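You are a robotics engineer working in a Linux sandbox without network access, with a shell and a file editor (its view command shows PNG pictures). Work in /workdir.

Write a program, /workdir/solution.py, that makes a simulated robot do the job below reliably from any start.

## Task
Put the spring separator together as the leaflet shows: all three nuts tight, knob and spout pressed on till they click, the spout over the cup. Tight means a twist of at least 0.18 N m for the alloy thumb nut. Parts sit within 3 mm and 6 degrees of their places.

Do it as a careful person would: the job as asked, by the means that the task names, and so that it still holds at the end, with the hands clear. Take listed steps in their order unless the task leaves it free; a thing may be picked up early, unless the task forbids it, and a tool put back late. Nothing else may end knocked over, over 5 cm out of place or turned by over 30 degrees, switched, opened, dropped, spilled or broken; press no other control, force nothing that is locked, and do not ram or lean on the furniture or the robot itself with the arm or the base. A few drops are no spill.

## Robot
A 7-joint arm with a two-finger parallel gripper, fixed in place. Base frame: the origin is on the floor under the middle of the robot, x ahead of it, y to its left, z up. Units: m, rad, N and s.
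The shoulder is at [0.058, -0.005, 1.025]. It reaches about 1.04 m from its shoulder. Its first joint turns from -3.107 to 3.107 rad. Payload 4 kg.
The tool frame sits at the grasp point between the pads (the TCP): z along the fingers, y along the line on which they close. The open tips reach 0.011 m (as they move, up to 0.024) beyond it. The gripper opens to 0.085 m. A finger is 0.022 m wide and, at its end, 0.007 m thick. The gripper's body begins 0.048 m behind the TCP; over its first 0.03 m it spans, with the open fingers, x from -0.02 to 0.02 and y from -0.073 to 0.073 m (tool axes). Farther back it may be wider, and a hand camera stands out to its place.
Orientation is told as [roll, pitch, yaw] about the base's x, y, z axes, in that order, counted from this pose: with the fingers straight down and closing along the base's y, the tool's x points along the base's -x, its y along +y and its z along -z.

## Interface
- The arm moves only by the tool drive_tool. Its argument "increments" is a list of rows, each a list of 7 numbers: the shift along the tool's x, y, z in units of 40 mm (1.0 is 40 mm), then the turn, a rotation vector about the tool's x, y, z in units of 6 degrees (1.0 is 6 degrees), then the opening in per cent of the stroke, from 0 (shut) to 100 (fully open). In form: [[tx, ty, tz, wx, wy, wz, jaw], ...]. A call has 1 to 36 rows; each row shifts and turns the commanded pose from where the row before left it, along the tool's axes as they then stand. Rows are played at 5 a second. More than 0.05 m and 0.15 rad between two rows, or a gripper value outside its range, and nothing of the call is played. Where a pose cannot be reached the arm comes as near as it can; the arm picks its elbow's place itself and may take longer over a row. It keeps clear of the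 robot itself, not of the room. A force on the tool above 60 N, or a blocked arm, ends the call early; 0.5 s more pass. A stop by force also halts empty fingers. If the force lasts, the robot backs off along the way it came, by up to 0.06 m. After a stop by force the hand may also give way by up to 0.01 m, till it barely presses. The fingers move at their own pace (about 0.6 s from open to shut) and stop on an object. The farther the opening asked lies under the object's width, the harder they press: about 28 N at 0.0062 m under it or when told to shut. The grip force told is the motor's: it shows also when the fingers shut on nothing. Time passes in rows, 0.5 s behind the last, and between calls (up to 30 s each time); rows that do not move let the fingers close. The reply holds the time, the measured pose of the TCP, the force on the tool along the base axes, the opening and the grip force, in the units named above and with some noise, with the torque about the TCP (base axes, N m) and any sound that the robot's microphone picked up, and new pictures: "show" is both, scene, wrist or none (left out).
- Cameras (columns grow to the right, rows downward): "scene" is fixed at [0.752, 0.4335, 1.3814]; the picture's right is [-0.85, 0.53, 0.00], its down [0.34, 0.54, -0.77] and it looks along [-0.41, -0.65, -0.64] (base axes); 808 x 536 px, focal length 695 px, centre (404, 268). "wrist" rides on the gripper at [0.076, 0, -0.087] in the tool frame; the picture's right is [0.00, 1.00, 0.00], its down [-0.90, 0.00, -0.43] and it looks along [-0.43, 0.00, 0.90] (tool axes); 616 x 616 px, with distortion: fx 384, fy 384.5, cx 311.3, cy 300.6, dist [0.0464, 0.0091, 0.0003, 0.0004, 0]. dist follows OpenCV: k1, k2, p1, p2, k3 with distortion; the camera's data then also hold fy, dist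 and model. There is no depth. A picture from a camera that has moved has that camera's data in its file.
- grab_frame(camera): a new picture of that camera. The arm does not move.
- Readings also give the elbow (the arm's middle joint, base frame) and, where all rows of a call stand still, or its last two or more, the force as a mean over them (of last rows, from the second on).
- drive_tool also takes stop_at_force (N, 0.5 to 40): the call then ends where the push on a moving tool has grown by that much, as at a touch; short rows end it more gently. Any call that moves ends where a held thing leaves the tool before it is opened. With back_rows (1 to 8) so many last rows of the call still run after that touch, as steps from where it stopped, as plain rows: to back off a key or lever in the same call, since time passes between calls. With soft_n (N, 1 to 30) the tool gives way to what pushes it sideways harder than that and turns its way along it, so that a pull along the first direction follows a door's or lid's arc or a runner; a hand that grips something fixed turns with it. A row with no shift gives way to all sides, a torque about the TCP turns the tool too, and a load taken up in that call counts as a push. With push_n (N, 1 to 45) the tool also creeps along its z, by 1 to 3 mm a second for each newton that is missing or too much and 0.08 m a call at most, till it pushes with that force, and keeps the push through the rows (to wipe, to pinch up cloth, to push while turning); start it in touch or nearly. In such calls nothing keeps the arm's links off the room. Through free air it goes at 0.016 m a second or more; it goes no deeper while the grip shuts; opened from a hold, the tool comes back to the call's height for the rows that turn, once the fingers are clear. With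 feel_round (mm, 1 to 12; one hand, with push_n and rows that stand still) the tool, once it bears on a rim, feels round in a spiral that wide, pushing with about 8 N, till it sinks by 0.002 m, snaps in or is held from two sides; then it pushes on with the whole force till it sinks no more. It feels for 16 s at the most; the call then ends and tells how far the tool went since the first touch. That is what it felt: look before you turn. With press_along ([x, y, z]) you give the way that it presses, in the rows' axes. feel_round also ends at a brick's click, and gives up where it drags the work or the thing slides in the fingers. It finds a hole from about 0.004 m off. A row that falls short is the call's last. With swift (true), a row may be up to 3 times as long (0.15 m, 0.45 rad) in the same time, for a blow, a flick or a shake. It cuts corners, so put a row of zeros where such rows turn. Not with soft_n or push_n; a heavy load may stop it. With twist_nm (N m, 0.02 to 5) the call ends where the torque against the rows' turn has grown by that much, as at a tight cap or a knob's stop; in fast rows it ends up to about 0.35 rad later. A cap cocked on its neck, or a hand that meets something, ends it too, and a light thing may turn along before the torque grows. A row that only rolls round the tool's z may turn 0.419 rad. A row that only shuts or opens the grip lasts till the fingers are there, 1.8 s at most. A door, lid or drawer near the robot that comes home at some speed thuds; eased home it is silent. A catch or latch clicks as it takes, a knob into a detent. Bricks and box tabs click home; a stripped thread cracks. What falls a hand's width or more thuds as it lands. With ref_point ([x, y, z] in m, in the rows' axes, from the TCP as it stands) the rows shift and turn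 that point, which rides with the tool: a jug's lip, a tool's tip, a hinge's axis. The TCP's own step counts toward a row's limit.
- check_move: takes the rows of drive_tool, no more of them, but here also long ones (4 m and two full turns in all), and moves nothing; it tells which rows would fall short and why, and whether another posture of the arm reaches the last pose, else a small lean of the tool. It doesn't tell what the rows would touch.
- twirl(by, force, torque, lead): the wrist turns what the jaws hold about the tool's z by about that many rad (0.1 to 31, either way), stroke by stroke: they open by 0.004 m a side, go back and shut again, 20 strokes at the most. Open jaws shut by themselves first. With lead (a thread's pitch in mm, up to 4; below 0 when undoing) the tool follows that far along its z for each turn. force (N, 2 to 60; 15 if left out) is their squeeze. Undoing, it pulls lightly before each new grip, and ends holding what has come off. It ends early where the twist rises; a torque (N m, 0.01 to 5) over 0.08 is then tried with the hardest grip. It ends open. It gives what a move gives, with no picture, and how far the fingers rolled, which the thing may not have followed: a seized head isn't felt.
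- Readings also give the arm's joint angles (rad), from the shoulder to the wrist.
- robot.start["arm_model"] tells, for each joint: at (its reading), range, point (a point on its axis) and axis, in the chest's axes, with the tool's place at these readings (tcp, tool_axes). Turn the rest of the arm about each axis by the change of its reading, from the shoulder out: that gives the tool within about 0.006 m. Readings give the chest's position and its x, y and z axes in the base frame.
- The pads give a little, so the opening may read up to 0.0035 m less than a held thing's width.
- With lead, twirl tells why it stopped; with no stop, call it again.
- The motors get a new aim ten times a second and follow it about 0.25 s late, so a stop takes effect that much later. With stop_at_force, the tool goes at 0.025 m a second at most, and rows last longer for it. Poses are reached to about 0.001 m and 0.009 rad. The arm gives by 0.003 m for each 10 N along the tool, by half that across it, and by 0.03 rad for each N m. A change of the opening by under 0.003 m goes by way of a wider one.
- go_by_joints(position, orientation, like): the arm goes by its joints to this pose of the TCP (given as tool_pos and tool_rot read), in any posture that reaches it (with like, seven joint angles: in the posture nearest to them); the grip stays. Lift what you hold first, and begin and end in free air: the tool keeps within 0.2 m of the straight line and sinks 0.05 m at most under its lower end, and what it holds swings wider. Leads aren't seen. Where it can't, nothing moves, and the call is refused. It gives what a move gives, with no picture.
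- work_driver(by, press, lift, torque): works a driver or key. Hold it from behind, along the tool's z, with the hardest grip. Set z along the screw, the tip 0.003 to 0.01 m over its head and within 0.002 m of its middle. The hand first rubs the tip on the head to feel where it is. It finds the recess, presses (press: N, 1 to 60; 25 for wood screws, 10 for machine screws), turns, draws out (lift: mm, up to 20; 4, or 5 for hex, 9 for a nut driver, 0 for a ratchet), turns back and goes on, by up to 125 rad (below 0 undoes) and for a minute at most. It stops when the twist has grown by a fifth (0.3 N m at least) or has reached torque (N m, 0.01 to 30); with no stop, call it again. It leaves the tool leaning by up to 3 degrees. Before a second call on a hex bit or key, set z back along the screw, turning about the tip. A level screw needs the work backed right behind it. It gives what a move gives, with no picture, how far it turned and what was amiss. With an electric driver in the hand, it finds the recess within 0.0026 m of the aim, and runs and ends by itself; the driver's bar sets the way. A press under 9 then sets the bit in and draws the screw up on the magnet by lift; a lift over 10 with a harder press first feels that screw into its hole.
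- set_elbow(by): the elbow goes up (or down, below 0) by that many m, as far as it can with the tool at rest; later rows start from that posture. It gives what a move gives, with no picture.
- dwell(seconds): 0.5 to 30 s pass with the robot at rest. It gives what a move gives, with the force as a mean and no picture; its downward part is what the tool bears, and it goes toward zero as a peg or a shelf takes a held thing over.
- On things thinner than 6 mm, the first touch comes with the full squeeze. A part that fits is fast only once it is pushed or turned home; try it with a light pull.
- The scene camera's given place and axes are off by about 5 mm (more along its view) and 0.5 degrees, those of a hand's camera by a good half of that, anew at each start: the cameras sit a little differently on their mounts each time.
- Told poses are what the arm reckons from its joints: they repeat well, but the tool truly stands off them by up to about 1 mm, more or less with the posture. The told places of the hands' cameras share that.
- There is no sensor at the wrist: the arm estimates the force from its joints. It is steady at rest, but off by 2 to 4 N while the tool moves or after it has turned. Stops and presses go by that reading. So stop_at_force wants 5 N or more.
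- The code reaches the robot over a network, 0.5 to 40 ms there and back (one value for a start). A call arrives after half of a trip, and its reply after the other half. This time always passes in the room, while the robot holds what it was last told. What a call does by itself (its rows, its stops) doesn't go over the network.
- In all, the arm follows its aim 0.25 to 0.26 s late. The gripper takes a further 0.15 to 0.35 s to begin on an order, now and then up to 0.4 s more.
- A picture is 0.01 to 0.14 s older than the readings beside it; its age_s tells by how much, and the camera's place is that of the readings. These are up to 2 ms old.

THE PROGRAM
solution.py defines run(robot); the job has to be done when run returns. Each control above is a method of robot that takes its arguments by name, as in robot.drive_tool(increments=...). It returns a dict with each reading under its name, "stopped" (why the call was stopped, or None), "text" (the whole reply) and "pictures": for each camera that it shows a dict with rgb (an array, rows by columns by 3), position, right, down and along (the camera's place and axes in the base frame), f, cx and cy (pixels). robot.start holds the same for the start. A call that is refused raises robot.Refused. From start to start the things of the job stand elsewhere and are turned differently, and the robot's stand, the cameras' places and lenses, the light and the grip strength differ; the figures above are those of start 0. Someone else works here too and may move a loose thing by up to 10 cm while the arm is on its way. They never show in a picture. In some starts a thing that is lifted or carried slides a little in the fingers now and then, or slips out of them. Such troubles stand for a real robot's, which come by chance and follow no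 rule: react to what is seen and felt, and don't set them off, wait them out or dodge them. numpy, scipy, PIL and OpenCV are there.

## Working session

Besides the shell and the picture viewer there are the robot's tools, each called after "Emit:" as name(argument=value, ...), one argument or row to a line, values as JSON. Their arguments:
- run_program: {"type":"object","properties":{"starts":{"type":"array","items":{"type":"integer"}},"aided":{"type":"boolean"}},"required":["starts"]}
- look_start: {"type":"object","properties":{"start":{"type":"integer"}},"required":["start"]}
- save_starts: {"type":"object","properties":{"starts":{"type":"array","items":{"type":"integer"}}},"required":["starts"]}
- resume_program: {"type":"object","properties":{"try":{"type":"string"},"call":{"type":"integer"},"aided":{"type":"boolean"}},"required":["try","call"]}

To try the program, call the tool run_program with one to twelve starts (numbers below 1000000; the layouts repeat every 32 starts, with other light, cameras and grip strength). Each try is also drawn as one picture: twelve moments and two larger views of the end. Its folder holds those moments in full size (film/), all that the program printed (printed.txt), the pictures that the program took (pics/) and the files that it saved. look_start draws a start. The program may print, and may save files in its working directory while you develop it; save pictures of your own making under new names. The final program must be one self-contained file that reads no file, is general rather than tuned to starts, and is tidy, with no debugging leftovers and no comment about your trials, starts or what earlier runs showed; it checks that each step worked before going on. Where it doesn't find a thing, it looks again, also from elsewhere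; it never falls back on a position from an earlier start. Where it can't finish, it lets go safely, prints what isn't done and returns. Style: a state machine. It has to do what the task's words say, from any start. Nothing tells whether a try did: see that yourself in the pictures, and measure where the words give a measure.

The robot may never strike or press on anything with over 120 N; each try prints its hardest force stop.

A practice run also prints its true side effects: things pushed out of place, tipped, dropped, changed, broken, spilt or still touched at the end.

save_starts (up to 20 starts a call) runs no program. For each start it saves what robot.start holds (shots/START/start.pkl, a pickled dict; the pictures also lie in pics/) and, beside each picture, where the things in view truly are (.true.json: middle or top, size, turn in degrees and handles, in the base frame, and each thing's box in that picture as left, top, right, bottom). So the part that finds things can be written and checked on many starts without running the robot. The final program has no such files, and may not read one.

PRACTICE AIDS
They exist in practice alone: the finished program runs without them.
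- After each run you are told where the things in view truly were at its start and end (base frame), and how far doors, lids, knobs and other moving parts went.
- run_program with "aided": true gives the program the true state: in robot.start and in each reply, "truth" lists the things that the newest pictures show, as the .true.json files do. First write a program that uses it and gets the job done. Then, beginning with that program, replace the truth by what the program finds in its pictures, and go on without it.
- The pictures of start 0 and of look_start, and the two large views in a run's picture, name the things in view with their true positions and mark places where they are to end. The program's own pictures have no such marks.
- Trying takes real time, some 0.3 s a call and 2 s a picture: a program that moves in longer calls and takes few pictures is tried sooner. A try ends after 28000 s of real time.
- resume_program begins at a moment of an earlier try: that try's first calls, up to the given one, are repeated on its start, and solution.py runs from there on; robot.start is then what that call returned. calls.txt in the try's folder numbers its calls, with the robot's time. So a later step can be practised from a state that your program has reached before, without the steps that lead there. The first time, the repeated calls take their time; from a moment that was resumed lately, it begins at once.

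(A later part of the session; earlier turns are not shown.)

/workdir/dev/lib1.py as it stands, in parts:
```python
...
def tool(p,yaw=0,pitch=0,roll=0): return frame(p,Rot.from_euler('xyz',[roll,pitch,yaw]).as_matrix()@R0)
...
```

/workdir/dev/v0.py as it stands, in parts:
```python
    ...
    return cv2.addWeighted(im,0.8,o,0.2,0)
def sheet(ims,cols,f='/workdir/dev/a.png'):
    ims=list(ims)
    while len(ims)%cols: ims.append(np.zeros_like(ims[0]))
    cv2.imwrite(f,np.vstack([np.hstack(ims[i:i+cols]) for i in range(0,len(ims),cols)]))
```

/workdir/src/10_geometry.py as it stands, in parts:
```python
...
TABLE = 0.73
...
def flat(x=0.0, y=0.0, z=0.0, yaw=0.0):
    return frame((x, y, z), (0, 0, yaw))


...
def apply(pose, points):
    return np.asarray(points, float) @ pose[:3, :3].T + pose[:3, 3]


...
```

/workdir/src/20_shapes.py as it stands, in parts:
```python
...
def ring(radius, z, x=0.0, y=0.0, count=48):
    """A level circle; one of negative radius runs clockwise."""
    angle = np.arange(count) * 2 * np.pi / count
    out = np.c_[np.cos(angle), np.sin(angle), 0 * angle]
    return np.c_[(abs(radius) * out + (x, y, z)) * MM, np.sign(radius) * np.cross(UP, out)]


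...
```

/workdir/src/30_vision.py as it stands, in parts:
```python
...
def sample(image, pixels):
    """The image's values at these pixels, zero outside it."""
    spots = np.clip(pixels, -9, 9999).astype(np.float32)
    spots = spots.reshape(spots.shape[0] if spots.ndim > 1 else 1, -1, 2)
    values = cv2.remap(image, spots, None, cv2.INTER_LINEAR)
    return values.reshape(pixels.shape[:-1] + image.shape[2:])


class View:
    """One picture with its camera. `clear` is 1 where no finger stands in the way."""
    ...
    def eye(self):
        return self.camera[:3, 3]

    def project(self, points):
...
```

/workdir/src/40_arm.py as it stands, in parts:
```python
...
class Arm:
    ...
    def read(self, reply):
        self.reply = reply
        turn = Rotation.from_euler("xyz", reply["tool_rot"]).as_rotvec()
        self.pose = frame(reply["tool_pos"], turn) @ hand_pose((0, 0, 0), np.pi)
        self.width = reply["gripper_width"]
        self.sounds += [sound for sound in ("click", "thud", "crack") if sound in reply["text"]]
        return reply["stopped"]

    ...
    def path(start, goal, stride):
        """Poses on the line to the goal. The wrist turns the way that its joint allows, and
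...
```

Emit:
run_program(
  starts=[0,5,8,10,15,16,18,23],
  aided=true,
)

```text
start 0: the program ran to its end; ended at 69 s after 42 calls; force stops 0; side effects: none; picture: runs/010_start0/film.png
truly, at the start (base frame, m): brass collar middle [0.393, -0.021, 0.735], turned 81.0 degrees; orange rotor middle [0.51, 0.029, 0.74], turned -111.0 degrees; clear drum middle [0.587, -0.05, 0.762], turned 49.0 degrees; white drum cover middle [0.245, -0.378, 0.742], turned 45.0 degrees; yellow inlet funnel middle [0.484, -0.4, 0.761], turned 32.0 degrees; red catch cup middle [0.677, -0.145, 0.761], turned 79.0 degrees; alloy thumb nut middle [0.37, -0.137, 0.737], turned 55.0 degrees; alloy thumb nut middle [0.367, -0.217, 0.737], turned 74.0 degrees; alloy thumb nut middle [0.224, -0.171, 0.737], turned -50.0 degrees; grey outlet spout middle [0.39, -0.459, 0.765], turned -58.0 degrees; black speed knob middle [0.322, -0.268, 0.739], turned 121.0 degrees
truly, at the end (base frame, m): brass collar middle [0.393, -0.021, 0.735], turned 81.0 degrees; orange rotor middle [0.51, 0.029, 0.74], turned -111.0 degrees; clear drum middle [0.587, -0.05, 0.762], turned 49.0 degrees; white drum cover middle [0.245, -0.378, 0.742], turned 45.0 degrees; yellow inlet funnel middle [0.484, -0.4, 0.761], turned 32.0 degrees; red catch cup middle [0.677, -0.145, 0.761], turned 79.0 degrees; alloy thumb nut middle [0.37, -0.137, 0.737], turned 55.0 degrees; alloy thumb nut middle [0.367, -0.217, 0.737], turned 74.0 degrees; alloy thumb nut middle [0.224, -0.171, 0.737], turned -50.0 degrees; grey outlet spout middle [0.39, -0.459, 0.765], turned -58.0 degrees; black speed knob middle [0.322, -0.268, 0.739], turned 121.0 degrees; blue separator base middle [0.521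, -0.182, 0.803], turned -135.0 degrees; spring separator leaflet middle [0.697, -0.483, 0.863], turned -130.0 degrees; funnel and spout holder middle [0.425, -0.438, 0.739], turned -148.0 degrees
cal [ 0.548  -0.2089] -0.7873490489697935 0.5346675049830776 [-0.489   2.953   2.7383] [-0.8196  5.0471 -1.1014]
real 80.2709743976593

start 5: the program ran to its end; ended at 69 s after 42 calls; force stops 0; side effects: none; picture: runs/010_start5/film.png
truly, at the start (base frame, m): brass collar middle [0.346, 0.298, 0.735], turned -97.0 degrees; orange rotor middle [0.447, 0.471, 0.74], turned 42.0 degrees; clear drum middle [0.601, 0.482, 0.762], turned 105.0 degrees; white drum cover middle [0.547, -0.103, 0.742], turned 135.0 degrees; yellow inlet funnel middle [0.686, 0.147, 0.761], turned 89.0 degrees; red catch cup middle [0.672, 0.298, 0.761], turned 140.0 degrees; alloy thumb nut middle [0.346, 0.121, 0.737], turned -76.0 degrees; alloy thumb nut middle [0.493, 0.367, 0.737], turned 162.0 degrees; alloy thumb nut middle [0.335, -0.093, 0.737], turned 21.0 degrees; grey outlet spout middle [0.685, 0.036, 0.765], turned -1.0 degrees; black speed knob middle [0.367, 0.204, 0.739], turned -93.0 degrees; funnel and spout holder middle [0.686, 0.077, 0.739], turned -91.0 degrees; blue separator base middle [0.497, 0.24, 0.803], turned -90.0 degrees
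truly, at the end (base frame, m): brass collar middle [0.346, 0.298, 0.735], turned -97.0 degrees; orange rotor middle [0.447, 0.471, 0.74], turned 42.0 degrees; clear drum middle [0.601, 0.482, 0.762], turned 105.0 degrees; white drum cover middle [0.547, -0.103, 0.742], turned 135.0 degrees; yellow inlet funnel middle [0.686, 0.147, 0.761], turned 89.0 degrees; red catch cup middle [0.672, 0.298, 0.761], turned 140.0 degrees; alloy thumb nut middle [0.346, 0.121, 0.737], turned -76.0 degrees; alloy thumb nut middle [0.493, 0.367, 0.737], turned 162.0 degrees; alloy thumb nut middle [0.335, -0.093, 0.737], turned 21.0 degrees; grey outlet spout middle [0.685, 0.036, 0.765], turned -1.0 degrees; black speed knob middle [0.367, 0.204, 0.739], turned -93.0 degrees; funnel and spout holder middle [0.686, 0.077, 0.739], turned -91.0 degrees; blue separator base middle [0.497, 0.24, 0.803], turned -90.0 degrees; red barrel tray middle [0.615, -0.455, 0.735], turned -90.0 degrees
cal [0.5351 0.2403] -0.0006735462625068948 0.8131273026786286 [-3.4365 -2.2798  0.664 ] [-1.6891 -0.3206 -6.2009]
real 79.23264002799988

start 8: the program ran to its end; ended at 67 s after 42 calls; force stops 0; side effects: none; picture: runs/010_start8/film.png
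truly, at the start (base frame, m): brass collar middle [0.415, 0.195, 0.735], turned -162.0 degrees; orange rotor middle [0.414, 0.274, 0.74], turned -15.0 degrees; clear drum middle [0.624, 0.356, 0.762], turned -75.0 degrees; white drum cover middle [0.569, -0.052, 0.742], turned -68.0 degrees; yellow inlet funnel middle [0.746, 0.039, 0.761], turned 102.0 degrees; red catch cup middle [0.77, 0.127, 0.761], turned 18.0 degrees; alloy thumb nut middle [0.646, 0.269, 0.737], turned 118.0 degrees; alloy thumb nut middle [0.435, 0.107, 0.737], turned -138.0 degrees; alloy thumb nut middle [0.441, -0.115, 0.737], turned -66.0 degrees; grey outlet spout middle [0.769, -0.069, 0.765], turned 12.0 degrees; black speed knob middle [0.435, 0.006, 0.739], turned -5.0 degrees; blue separator base middle [0.597, 0.14, 0.803], turned -90.0 degrees; funnel and spout holder middle [0.76, -0.029, 0.739], turned -78.0 degrees
truly, at the end (base frame, m): brass collar middle [0.415, 0.195, 0.735], turned -162.0 degrees; orange rotor middle [0.414, 0.274, 0.74], turned -15.0 degrees; clear drum middle [0.624, 0.356, 0.762], turned -75.0 degrees; white drum cover middle [0.569, -0.052, 0.742], turned -68.0 degrees; yellow inlet funnel middle [0.746, 0.039, 0.761], turned 102.0 degrees; red catch cup middle [0.77, 0.127, 0.761], turned 18.0 degrees; alloy thumb nut middle [0.646, 0.269, 0.737], turned 118.0 degrees; alloy thumb nut middle [0.435, 0.107, 0.737], turned -138.0 degrees; alloy thumb nut middle [0.441, -0.115, 0.737], turned -66.0 degrees; grey outlet spout middle [0.769, -0.069, 0.765], turned 12.0 degrees; black speed knob middle [0.435, 0.006, 0.739], turned -5.0 degrees; funnel and spout holder middle [0.76, -0.029, 0.739], turned -78.0 degrees; blue separator base middle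 [0.597, 0.14, 0.803], turned -90.0 degrees; spring separator leaflet middle [0.939, 0.163, 0.863], turned -95.0 degrees
cal [0.6349 0.1407] 0.00031867268735173097 0.8587748456685436 [ 3.58   -0.0066 -1.1946] [-0.762  -0.8975 -0.6321]
real 79.83353757858276

start 10: the program ran to its end; ended at 66 s after 42 calls; force stops 0; side effects: none; picture: runs/010_start10/film.png
truly, at the start (base frame, m): brass collar middle [0.472, 0.24, 0.735], turned 13.0 degrees; orange rotor middle [0.438, 0.387, 0.74], turned -10.0 degrees; clear drum middle [0.604, 0.43, 0.762], turned 164.0 degrees; white drum cover middle [0.609, -0.032, 0.742], turned -82.0 degrees; yellow inlet funnel middle [0.744, 0.08, 0.761], turned 89.0 degrees; red catch cup middle [0.76, 0.275, 0.761], turned -90.0 degrees; alloy thumb nut middle [0.487, -0.026, 0.737], turned 5.0 degrees; alloy thumb nut middle [0.744, 0.151, 0.737], turned 105.0 degrees; alloy thumb nut middle [0.467, 0.168, 0.737], turned 151.0 degrees; grey outlet spout middle [0.742, -0.031, 0.765], turned -1.0 degrees; black speed knob middle [0.535, 0.107, 0.739], turned -59.0 degrees; funnel and spout holder middle [0.743, 0.01, 0.739], turned -91.0 degrees; blue separator base middle [0.597, 0.24, 0.803], turned -90.0 degrees
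truly, at the end (base frame, m): brass collar middle [0.472, 0.24, 0.735], turned 13.0 degrees; orange rotor middle [0.438, 0.387, 0.74], turned -10.0 degrees; clear drum middle [0.604, 0.43, 0.762], turned 164.0 degrees; white drum cover middle [0.609, -0.032, 0.742], turned -82.0 degrees; yellow inlet funnel middle [0.744, 0.08, 0.761], turned 89.0 degrees; red catch cup middle [0.76, 0.275, 0.761], turned -90.0 degrees; alloy thumb nut middle [0.487, -0.026, 0.737], turned 5.0 degrees; alloy thumb nut middle [0.744, 0.151, 0.737], turned 105.0 degrees; alloy thumb nut middle [0.467, 0.168, 0.737], turned 151.0 degrees; grey outlet spout middle [0.742, -0.031, 0.765], turned -1.0 degrees; black speed knob middle [0.535, 0.107, 0.739], turned -59.0 degrees; funnel and spout holder middle [0.743, 0.01, 0.739], turned -91.0 degrees; blue separator base middle [0.597, 0.24, 0.803], turned -90.0 degrees; spring separator leaflet middle [0.943, 0.219, 0.863], turned -81.0 degrees
cal [0.6346 0.2398] 1.5425623743883013e-05 0.8494998982578615 [-0.2146  0.4857  2.2203] [ 1.2582 -5.7351  1.4102]
real 80.52336716651917

start 15: the program ran to its end; ended at 68 s after 42 calls; force stops 0; side effects: none; picture: runs/010_start15/film.png
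truly, at the start (base frame, m): brass collar middle [0.481, 0.226, 0.735], turned 150.0 degrees; orange rotor middle [0.575, 0.418, 0.74], turned 137.0 degrees; clear drum middle [0.747, 0.341, 0.762], turned 94.0 degrees; white drum cover middle [0.611, 0.01, 0.742], turned -98.0 degrees; yellow inlet funnel middle [0.776, 0.003, 0.761], turned 89.0 degrees; red catch cup middle [0.83, 0.164, 0.761], turned 73.0 degrees; alloy thumb nut middle [0.693, -0.177, 0.737], turned -130.0 degrees; alloy thumb nut middle [0.494, 0.044, 0.737], turned -20.0 degrees; alloy thumb nut middle [0.455, 0.376, 0.737], turned 92.0 degrees; grey outlet spout middle [0.774, -0.108, 0.765], turned -1.0 degrees; black speed knob middle [0.635, -0.153, 0.739], turned -99.0 degrees; blue separator base middle [0.647, 0.19, 0.803], turned -90.0 degrees; funnel and spout holder middle [0.775, -0.067, 0.739], turned -91.0 degrees
truly, at the end (base frame, m): brass collar middle [0.481, 0.226, 0.735], turned 150.0 degrees; orange rotor middle [0.575, 0.418, 0.74], turned 137.0 degrees; clear drum middle [0.747, 0.341, 0.762], turned 94.0 degrees; white drum cover middle [0.611, 0.01, 0.742], turned -98.0 degrees; yellow inlet funnel middle [0.776, 0.003, 0.761], turned 89.0 degrees; red catch cup middle [0.83, 0.164, 0.761], turned 73.0 degrees; alloy thumb nut middle [0.693, -0.177, 0.737], turned -130.0 degrees; alloy thumb nut middle [0.494, 0.044, 0.737], turned -20.0 degrees; alloy thumb nut middle [0.455, 0.376, 0.737], turned 92.0 degrees; grey outlet spout middle [0.774, -0.108, 0.765], turned -1.0 degrees; black speed knob middle [0.635, -0.153, 0.739], turned -99.0 degrees; funnel and spout holder middle [0.775, -0.067, 0.739], turned -91.0 degrees; red barrel tray middle [0.765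, -0.505, 0.735], turned -90.0 degrees; blue separator base middle [0.647, 0.19, 0.803], turned -90.0 degrees
cal [0.6849 0.1903] -0.00035333724789454404 0.8114677735317856 [-2.6339 -1.079  -6.0207] [ 2.1609  4.6025 -0.3599]
real 81.09825849533081

start 16: the program ran to its end; ended at 71 s after 42 calls; force stops 0; side effects: none; picture: runs/010_start16/film.png
truly, at the start (base frame, m): brass collar middle [0.583, 0.32, 0.735], turned 82.0 degrees; orange rotor middle [0.321, 0.078, 0.74], turned -76.0 degrees; clear drum middle [0.449, 0.239, 0.762], turned 71.0 degrees; white drum cover middle [0.374, -0.213, 0.742], turned -76.0 degrees; yellow inlet funnel middle [0.537, -0.061, 0.761], turned 83.0 degrees; red catch cup middle [0.644, 0.057, 0.761], turned -9.0 degrees; alloy thumb nut middle [0.456, -0.021, 0.737], turned -165.0 degrees; alloy thumb nut middle [0.31, 0.302, 0.737], turned -105.0 degrees; alloy thumb nut middle [0.601, 0.222, 0.737], turned 55.0 degrees; grey outlet spout middle [0.524, -0.171, 0.765], turned -7.0 degrees; black speed knob middle [0.282, -0.127, 0.739], turned -34.0 degrees; blue separator base middle [0.497, 0.09, 0.803], turned -90.0 degrees; spring separator leaflet middle [0.842, 0.043, 0.863], turned -106.0 degrees; funnel and spout holder middle [0.529, -0.131, 0.739], turned -97.0 degrees
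truly, at the end (base frame, m): brass collar middle [0.583, 0.32, 0.735], turned 82.0 degrees; orange rotor middle [0.321, 0.078, 0.74], turned -76.0 degrees; clear drum middle [0.449, 0.239, 0.762], turned 71.0 degrees; white drum cover middle [0.374, -0.213, 0.742], turned -76.0 degrees; yellow inlet funnel middle [0.537, -0.061, 0.761], turned 83.0 degrees; red catch cup middle [0.644, 0.057, 0.761], turned -9.0 degrees; alloy thumb nut middle [0.456, -0.021, 0.737], turned -165.0 degrees; alloy thumb nut middle [0.31, 0.302, 0.737], turned -105.0 degrees; alloy thumb nut middle [0.601, 0.222, 0.737], turned 55.0 degrees; grey outlet spout middle [0.524, -0.171, 0.765], turned -7.0 degrees; black speed knob middle [0.282, -0.127, 0.739], turned -34.0 degrees; funnel and spout holder middle [0.529, -0.131, 0.739], turned -97.0 degrees; blue separator base middle [0.497, 0.09, 0.803], turned -90.0 degrees; spring separator leaflet middle [0.842, 0.043, 0.863], turned -106.0 degrees
cal [0.5347 0.0896] -0.0016933165763203186 0.840674249691654 [-0.1751  0.3676  0.7845] [ 1.3941  2.9531 -5.0617]
real 85.64736819267273

start 18: the program ran to its end; ended at 69 s after 42 calls; force stops 0; side effects: none; picture: runs/010_start18/film.png
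truly, at the start (base frame, m): brass collar middle [0.452, 0.104, 0.735], turned -74.0 degrees; orange rotor middle [0.389, 0.412, 0.74], turned -42.0 degrees; clear drum middle [0.485, 0.507, 0.762], turned 140.0 degrees; white drum cover middle [0.675, 0.125, 0.742], turned 133.0 degrees; yellow inlet funnel middle [0.743, 0.232, 0.761], turned 168.0 degrees; red catch cup middle [0.361, 0.293, 0.761], turned 101.0 degrees; alloy thumb nut middle [0.8, 0.081, 0.737], turned 106.0 degrees; alloy thumb nut middle [0.528, 0.047, 0.737], turned 8.0 degrees; alloy thumb nut middle [0.611, 0.418, 0.737], turned 67.0 degrees; grey outlet spout middle [0.852, 0.209, 0.765], turned 78.0 degrees; black speed knob middle [0.5, 0.132, 0.739], turned 134.0 degrees
truly, at the end (base frame, m): brass collar middle [0.452, 0.104, 0.735], turned -74.0 degrees; orange rotor middle [0.389, 0.412, 0.74], turned -42.0 degrees; clear drum middle [0.485, 0.507, 0.762], turned 140.0 degrees; white drum cover middle [0.675, 0.125, 0.742], turned 133.0 degrees; yellow inlet funnel middle [0.743, 0.232, 0.761], turned 168.0 degrees; red catch cup middle [0.361, 0.293, 0.761], turned 101.0 degrees; alloy thumb nut middle [0.8, 0.081, 0.737], turned 106.0 degrees; alloy thumb nut middle [0.528, 0.047, 0.737], turned 8.0 degrees; grey outlet spout middle [0.852, 0.209, 0.765], turned 78.0 degrees; black speed knob middle [0.5, 0.132, 0.739], turned 134.0 degrees; funnel and spout holder middle [0.812, 0.217, 0.739], turned -12.0 degrees; blue separator base middle [0.571, 0.274, 0.803], turned -45.0 degrees; spring separator leaflet middle [0.821, 0.52, 0.863], turned -37.0 degrees
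cal [0.5976 0.3006] 0.7859219704553164 0.858721006145202 [ 0.545   0.6421 -3.4843] [ 1.1925 -0.5734  1.7798]
real 82.54338002204895

start 23: the program ran to its end; ended at 70 s after 42 calls; force stops 0; side effects: none; picture: runs/010_start23/film.png
truly, at the start (base frame, m): brass collar middle [0.536, 0.2, 0.735], turned 99.0 degrees; orange rotor middle [0.46, 0.323, 0.74], turned 9.0 degrees; clear drum middle [0.585, 0.298, 0.762], turned 157.0 degrees; white drum cover middle [0.64, -0.093, 0.742], turned -96.0 degrees; yellow inlet funnel middle [0.759, -0.088, 0.761], turned 91.0 degrees; red catch cup middle [0.76, 0.235, 0.761], turned -37.0 degrees; alloy thumb nut middle [0.502, -0.055, 0.737], turned 61.0 degrees; alloy thumb nut middle [0.767, -0.019, 0.737], turned -135.0 degrees; alloy thumb nut middle [0.477, 0.038, 0.737], turned 54.0 degrees; grey outlet spout middle [0.761, -0.199, 0.765], turned 1.0 degrees; black speed knob middle [0.687, -0.24, 0.739], turned 14.0 degrees; blue separator base middle [0.647, 0.09, 0.803], turned -90.0 degrees
truly, at the end (base frame, m): brass collar middle [0.536, 0.2, 0.735], turned 99.0 degrees; clear drum middle [0.585, 0.298, 0.762], turned 157.0 degrees; white drum cover middle [0.64, -0.093, 0.742], turned -96.0 degrees; yellow inlet funnel middle [0.759, -0.088, 0.761], turned 91.0 degrees; red catch cup middle [0.76, 0.235, 0.761], turned -37.0 degrees; alloy thumb nut middle [0.502, -0.055, 0.737], turned 61.0 degrees; alloy thumb nut middle [0.767, -0.019, 0.737], turned -135.0 degrees; alloy thumb nut middle [0.477, 0.038, 0.737], turned 54.0 degrees; grey outlet spout middle [0.761, -0.199, 0.765], turned 1.0 degrees; black speed knob middle [0.687, -0.24, 0.739], turned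 14.0 degrees; funnel and spout holder middle [0.76, -0.158, 0.739], turned -89.0 degrees; blue separator base middle [0.647, 0.09, 0.803], turned -90.0 degrees
cal [0.685  0.0904] 0.0005309083279191992 0.7219453748332108 [-0.9736 -3.5336 -0.6188] [1.2764 4.2998 4.4334]
real 78.59782266616821
```

```bash
cd /workdir; ls -la --time-style=full-iso runs/010_start*/trace.txt | cut -c40-
```

```text
2 22:07:28.764100762 +0000 runs/010_start0/trace.txt
2 22:06:59.288099518 +0000 runs/010_start10/trace.txt
2 22:06:59.448099525 +0000 runs/010_start15/trace.txt
2 22:07:02.476099653 +0000 runs/010_start16/trace.txt
2 22:06:59.372099522 +0000 runs/010_start18/trace.txt
2 22:07:24.234989572 +0000 runs/010_start23/trace.txt
2 22:07:24.964100601 +0000 runs/010_start5/trace.txt
2 22:07:27.676100716 +0000 runs/010_start8/trace.txt
```

```bash
cd /workdir; cat > dev/data.py <<'E'
import glob,pickle,re,os,sys,time
_src=''.join(open(f).read() for f in sorted(glob.glob('/workdir/src/*.py')))
exec(compile(_src,'ALL','exec')); open('/workdir/ALL','w').write(_src)
np.set_printoptions(precision=4,suppress=True,linewidth=200)
NAMES={'brass collar':'collar','orange rotor':'rotor','clear drum':'drum','white drum cover':'cover','yellow inlet funnel':'funnel','red catch cup':'cup','alloy thumb nut':'nut','grey outlet spout':'spout','black speed knob':'knob','funnel and spout holder':'holder','spring separator leaflet':'leaflet','blue separator base':'base'}
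def load(run,only=None):
    L=pickle.load(open(run+'/views.pkl','rb')); fs=sorted(glob.glob(run+'/pics/*_wrist.png'),key=lambda f:int(os.path.basename(f).split('_')[0]))[1:]
    vs=[]
    for i,(l,f) in enumerate(zip(L,fs)):
        if only is not None and not only(i,l): continue
        pic=dict(l['pic'],rgb=cv2.imread(f)[...,::-1]); v=View(pic,l['tool']@L[-1]['mount'],l['tool'],l['width']); v.tag=l['tag']; v.truth=l['truth']; v.file=f; v.i=i; v.log=l; vs.append(v)
    return vs
def things(vs):
    T={}
    for v in vs:
        for t in v.truth or []:
            if t['name'] in NAMES: T[t['name'],tuple(np.round(t['centre'][:2],3))]=dict(t,name=NAMES[t['name']])
    return list(T.values())
def base_of(T):
    t=[t for t in T if t['name']=='base'][0]; return flat(*t['centre'][:2],TABLE,np.radians(t['yaw']+90))@flat(0.0375)
RUNS=sorted(glob.glob('/workdir/runs/010_*'))
def sheet(ims,cols,out='/workdir/dev/a.png'):
    ims=[np.clip(i,0,255).astype(np.uint8) for i in ims]; ims=[np.dstack([i]*3) if i.ndim==2 else i for i in ims]
    while len(ims)%cols: ims.append(np.zeros_like(ims[0]))
    cv2.imwrite(out,np.vstack([np.hstack(ims[i:i+cols]) for i in range(0,len(ims),cols)])[...,::-1])
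def crop(v,centre,half,size=200,marks=(),label=''):
    c=v.project(np.array(centre)); h=half*384/((np.array(centre)-v.eye)@v.camera[:3,2]); s=size/(2*h)
    M=np.array([[s,0,size/2-s*c[0]],[0,s,size/2-s*c[1]]]); im=np.ascontiguousarray(np.clip(cv2.warpAffine(v.rgb,M,(size,size),flags=cv2.INTER_CUBIC),0,255).astype(np.uint8))
    for px,col in marks:
        for p in px@M[:,:2].T+M[:,2]:
            if 0<=p[0]<size-1 and 0<=p[1]<size-1: cv2.circle(im,(int(p[0]*16),int(p[1]*16)),14,col,-1,cv2.LINE_AA,4)
    if label: cv2.putText(im,label,(2,11),0,0.38,(255,255,0),1)
    return im
E
cat > dev/t2.py <<'E'
from data import *
skin={'collar':ring(9.5,10),'rotor':ring(25,4),'nut':ring(8,15),'drum':ring(40.5,45),'cover':ring(35,8),'cup':ring(24,55),'knob':ring(5,18),'funnel':ring(20,56),'spout':ring(4,51),'holder':ring(20,18)}
R={k:[] for k in skin}; tab=[]
for r in RUNS:
    vs=load(r); T=things(vs); B=base_of(T)
    for v in vs:
        g=np.mgrid[-0.2:0.14:0.01,-0.45:0.3:0.01].reshape(2,-1).T; P=apply(B,np.c_[g,0*g[:,0]]); px=v.project(P); ok=sample(v.clear,px)>0.99
        L=np.log(cv2.blur(v.rgb,(3,3))+8); f=np.dstack([L[...,0]-L[...,1],L[...,2]-L[...,1],L[...,1]]); s=sample(f,px)[ok]; m=np.median(s,0)
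        tab.append(np.r_[m,np.median(abs(s-m),0)*1.48])
        for t in T:
            if t['name'] in skin:
                px=v.project(skin[t['name']][:,:3]+[*t['centre'][:2],TABLE])
                if sample(v.clear,px).min()>0.99 and v.tag!='cal' and norm(v.eye[:2]-t['centre'][:2])<0.8*(v.eye[2]-TABLE): R[t['name']].append(np.median(sample(f,px),0)-m)
    print(r[-8:],np.round(tab[-20],3))
for k in R:
    a=np.percentile(R[k],[0,10,50,90,100],axis=0).round(2); print(k,len(R[k]),'u',a[:,0],'v',a[:,1],'l',a[:,2])
E
cd dev; python t2.py
```

```text
0_start0 [ 0.007 -0.105  4.82   0.027  0.034  0.256]
_start10 [ 0.14  -0.25   4.797  0.032  0.035  0.251]
_start15 [ 0.076 -0.217  4.867  0.03   0.039  0.239]
_start16 [ 0.166 -0.261  4.966  0.033  0.047  0.259]
_start18 [ 0.142 -0.264  4.948  0.016  0.043  0.215]
_start23 [ 0.047 -0.135  5.038  0.024  0.051  0.209]
0_start5 [ 0.09  -0.227  4.967  0.028  0.032  0.214]
0_start8 [ 0.123 -0.263  4.855  0.032  0.034  0.22 ]
collar 44 u [-0.06  0.13  0.19  0.22  0.23] v [-1.04 -0.96 -0.75 -0.68 -0.28] l [-0.59 -0.49 -0.15  0.22  0.54]
rotor 34 u [0.39 0.43 0.51 0.58 0.6 ] v [-0.88 -0.76 -0.4  -0.2  -0.16] l [-0.5  -0.45 -0.29 -0.18 -0.03]
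nut 111 u [-0.17 -0.09 -0.07 -0.05 -0.03] v [0.07 0.13 0.16 0.2  0.26] l [-0.27 -0.15  0.01  0.38  0.64]
drum 27 u [-0.09 -0.09 -0.08 -0.07 -0.07] v [0.07 0.07 0.08 0.09 0.1 ] l [-0.06 -0.05  0.02  0.05  0.13]
cover 32 u [-0.07 -0.06 -0.05 -0.05 -0.05] v [0.1  0.1  0.12 0.14 0.14] l [0.11 0.18 0.26 0.36 0.4 ]
cup 21 u [0.88 0.95 1.05 1.12 1.14] v [0.01 0.03 0.06 0.08 0.1 ] l [-1.41 -1.29 -1.11 -0.83 -0.79]
knob 40 u [-0.08 -0.08 -0.06 -0.05 -0.05] v [0.14 0.15 0.18 0.19 0.2 ] l [-1.24 -1.13 -0.98 -0.7  -0.5 ]
funnel 28 u [0.16 0.17 0.19 0.21 0.22] v [-1.78 -1.74 -1.49 -1.42 -1.37] l [-0.88 -0.63 -0.45 -0.33 -0.23]
spout 23 u [-0.11 -0.11 -0.09 -0.08 -0.07] v [0.17 0.18 0.2  0.22 0.22] l [-0.65 -0.62 -0.46 -0.33 -0.29]
holder 27 u [0.13 0.13 0.14 0.16 0.17] v [-0.21 -0.21 -0.18 -0.17 -0.16] l [-0.37 -0.35 -0.2  -0.13 -0.1 ]
```

```bash
cd /workdir/dev; cat > t3.py <<'E'
from data import *
H={'collar':.022,'rotor':.045,'nut':.024,'drum':.075,'cover':.09,'cup':.05,'knob':.022,'funnel':.045,'spout':.075}
rows={k:[] for k in H}
for r in RUNS:
    vs=load(r); T=things(vs); seen=set()
    for v in vs:
        n=NAMES.get(v.tag)
        if n and n not in seen:
            seen.add(n); t=min([t for t in T if t['name']==n],key=lambda t:norm(v.tool[:2,3]-t['centre'][:2]))
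            rows[n].append(crop(v,t['centre'],H[n],190))
sheet(sum(rows.values(),[]),8)
E
python t3.py
```

```text
(no output)
```

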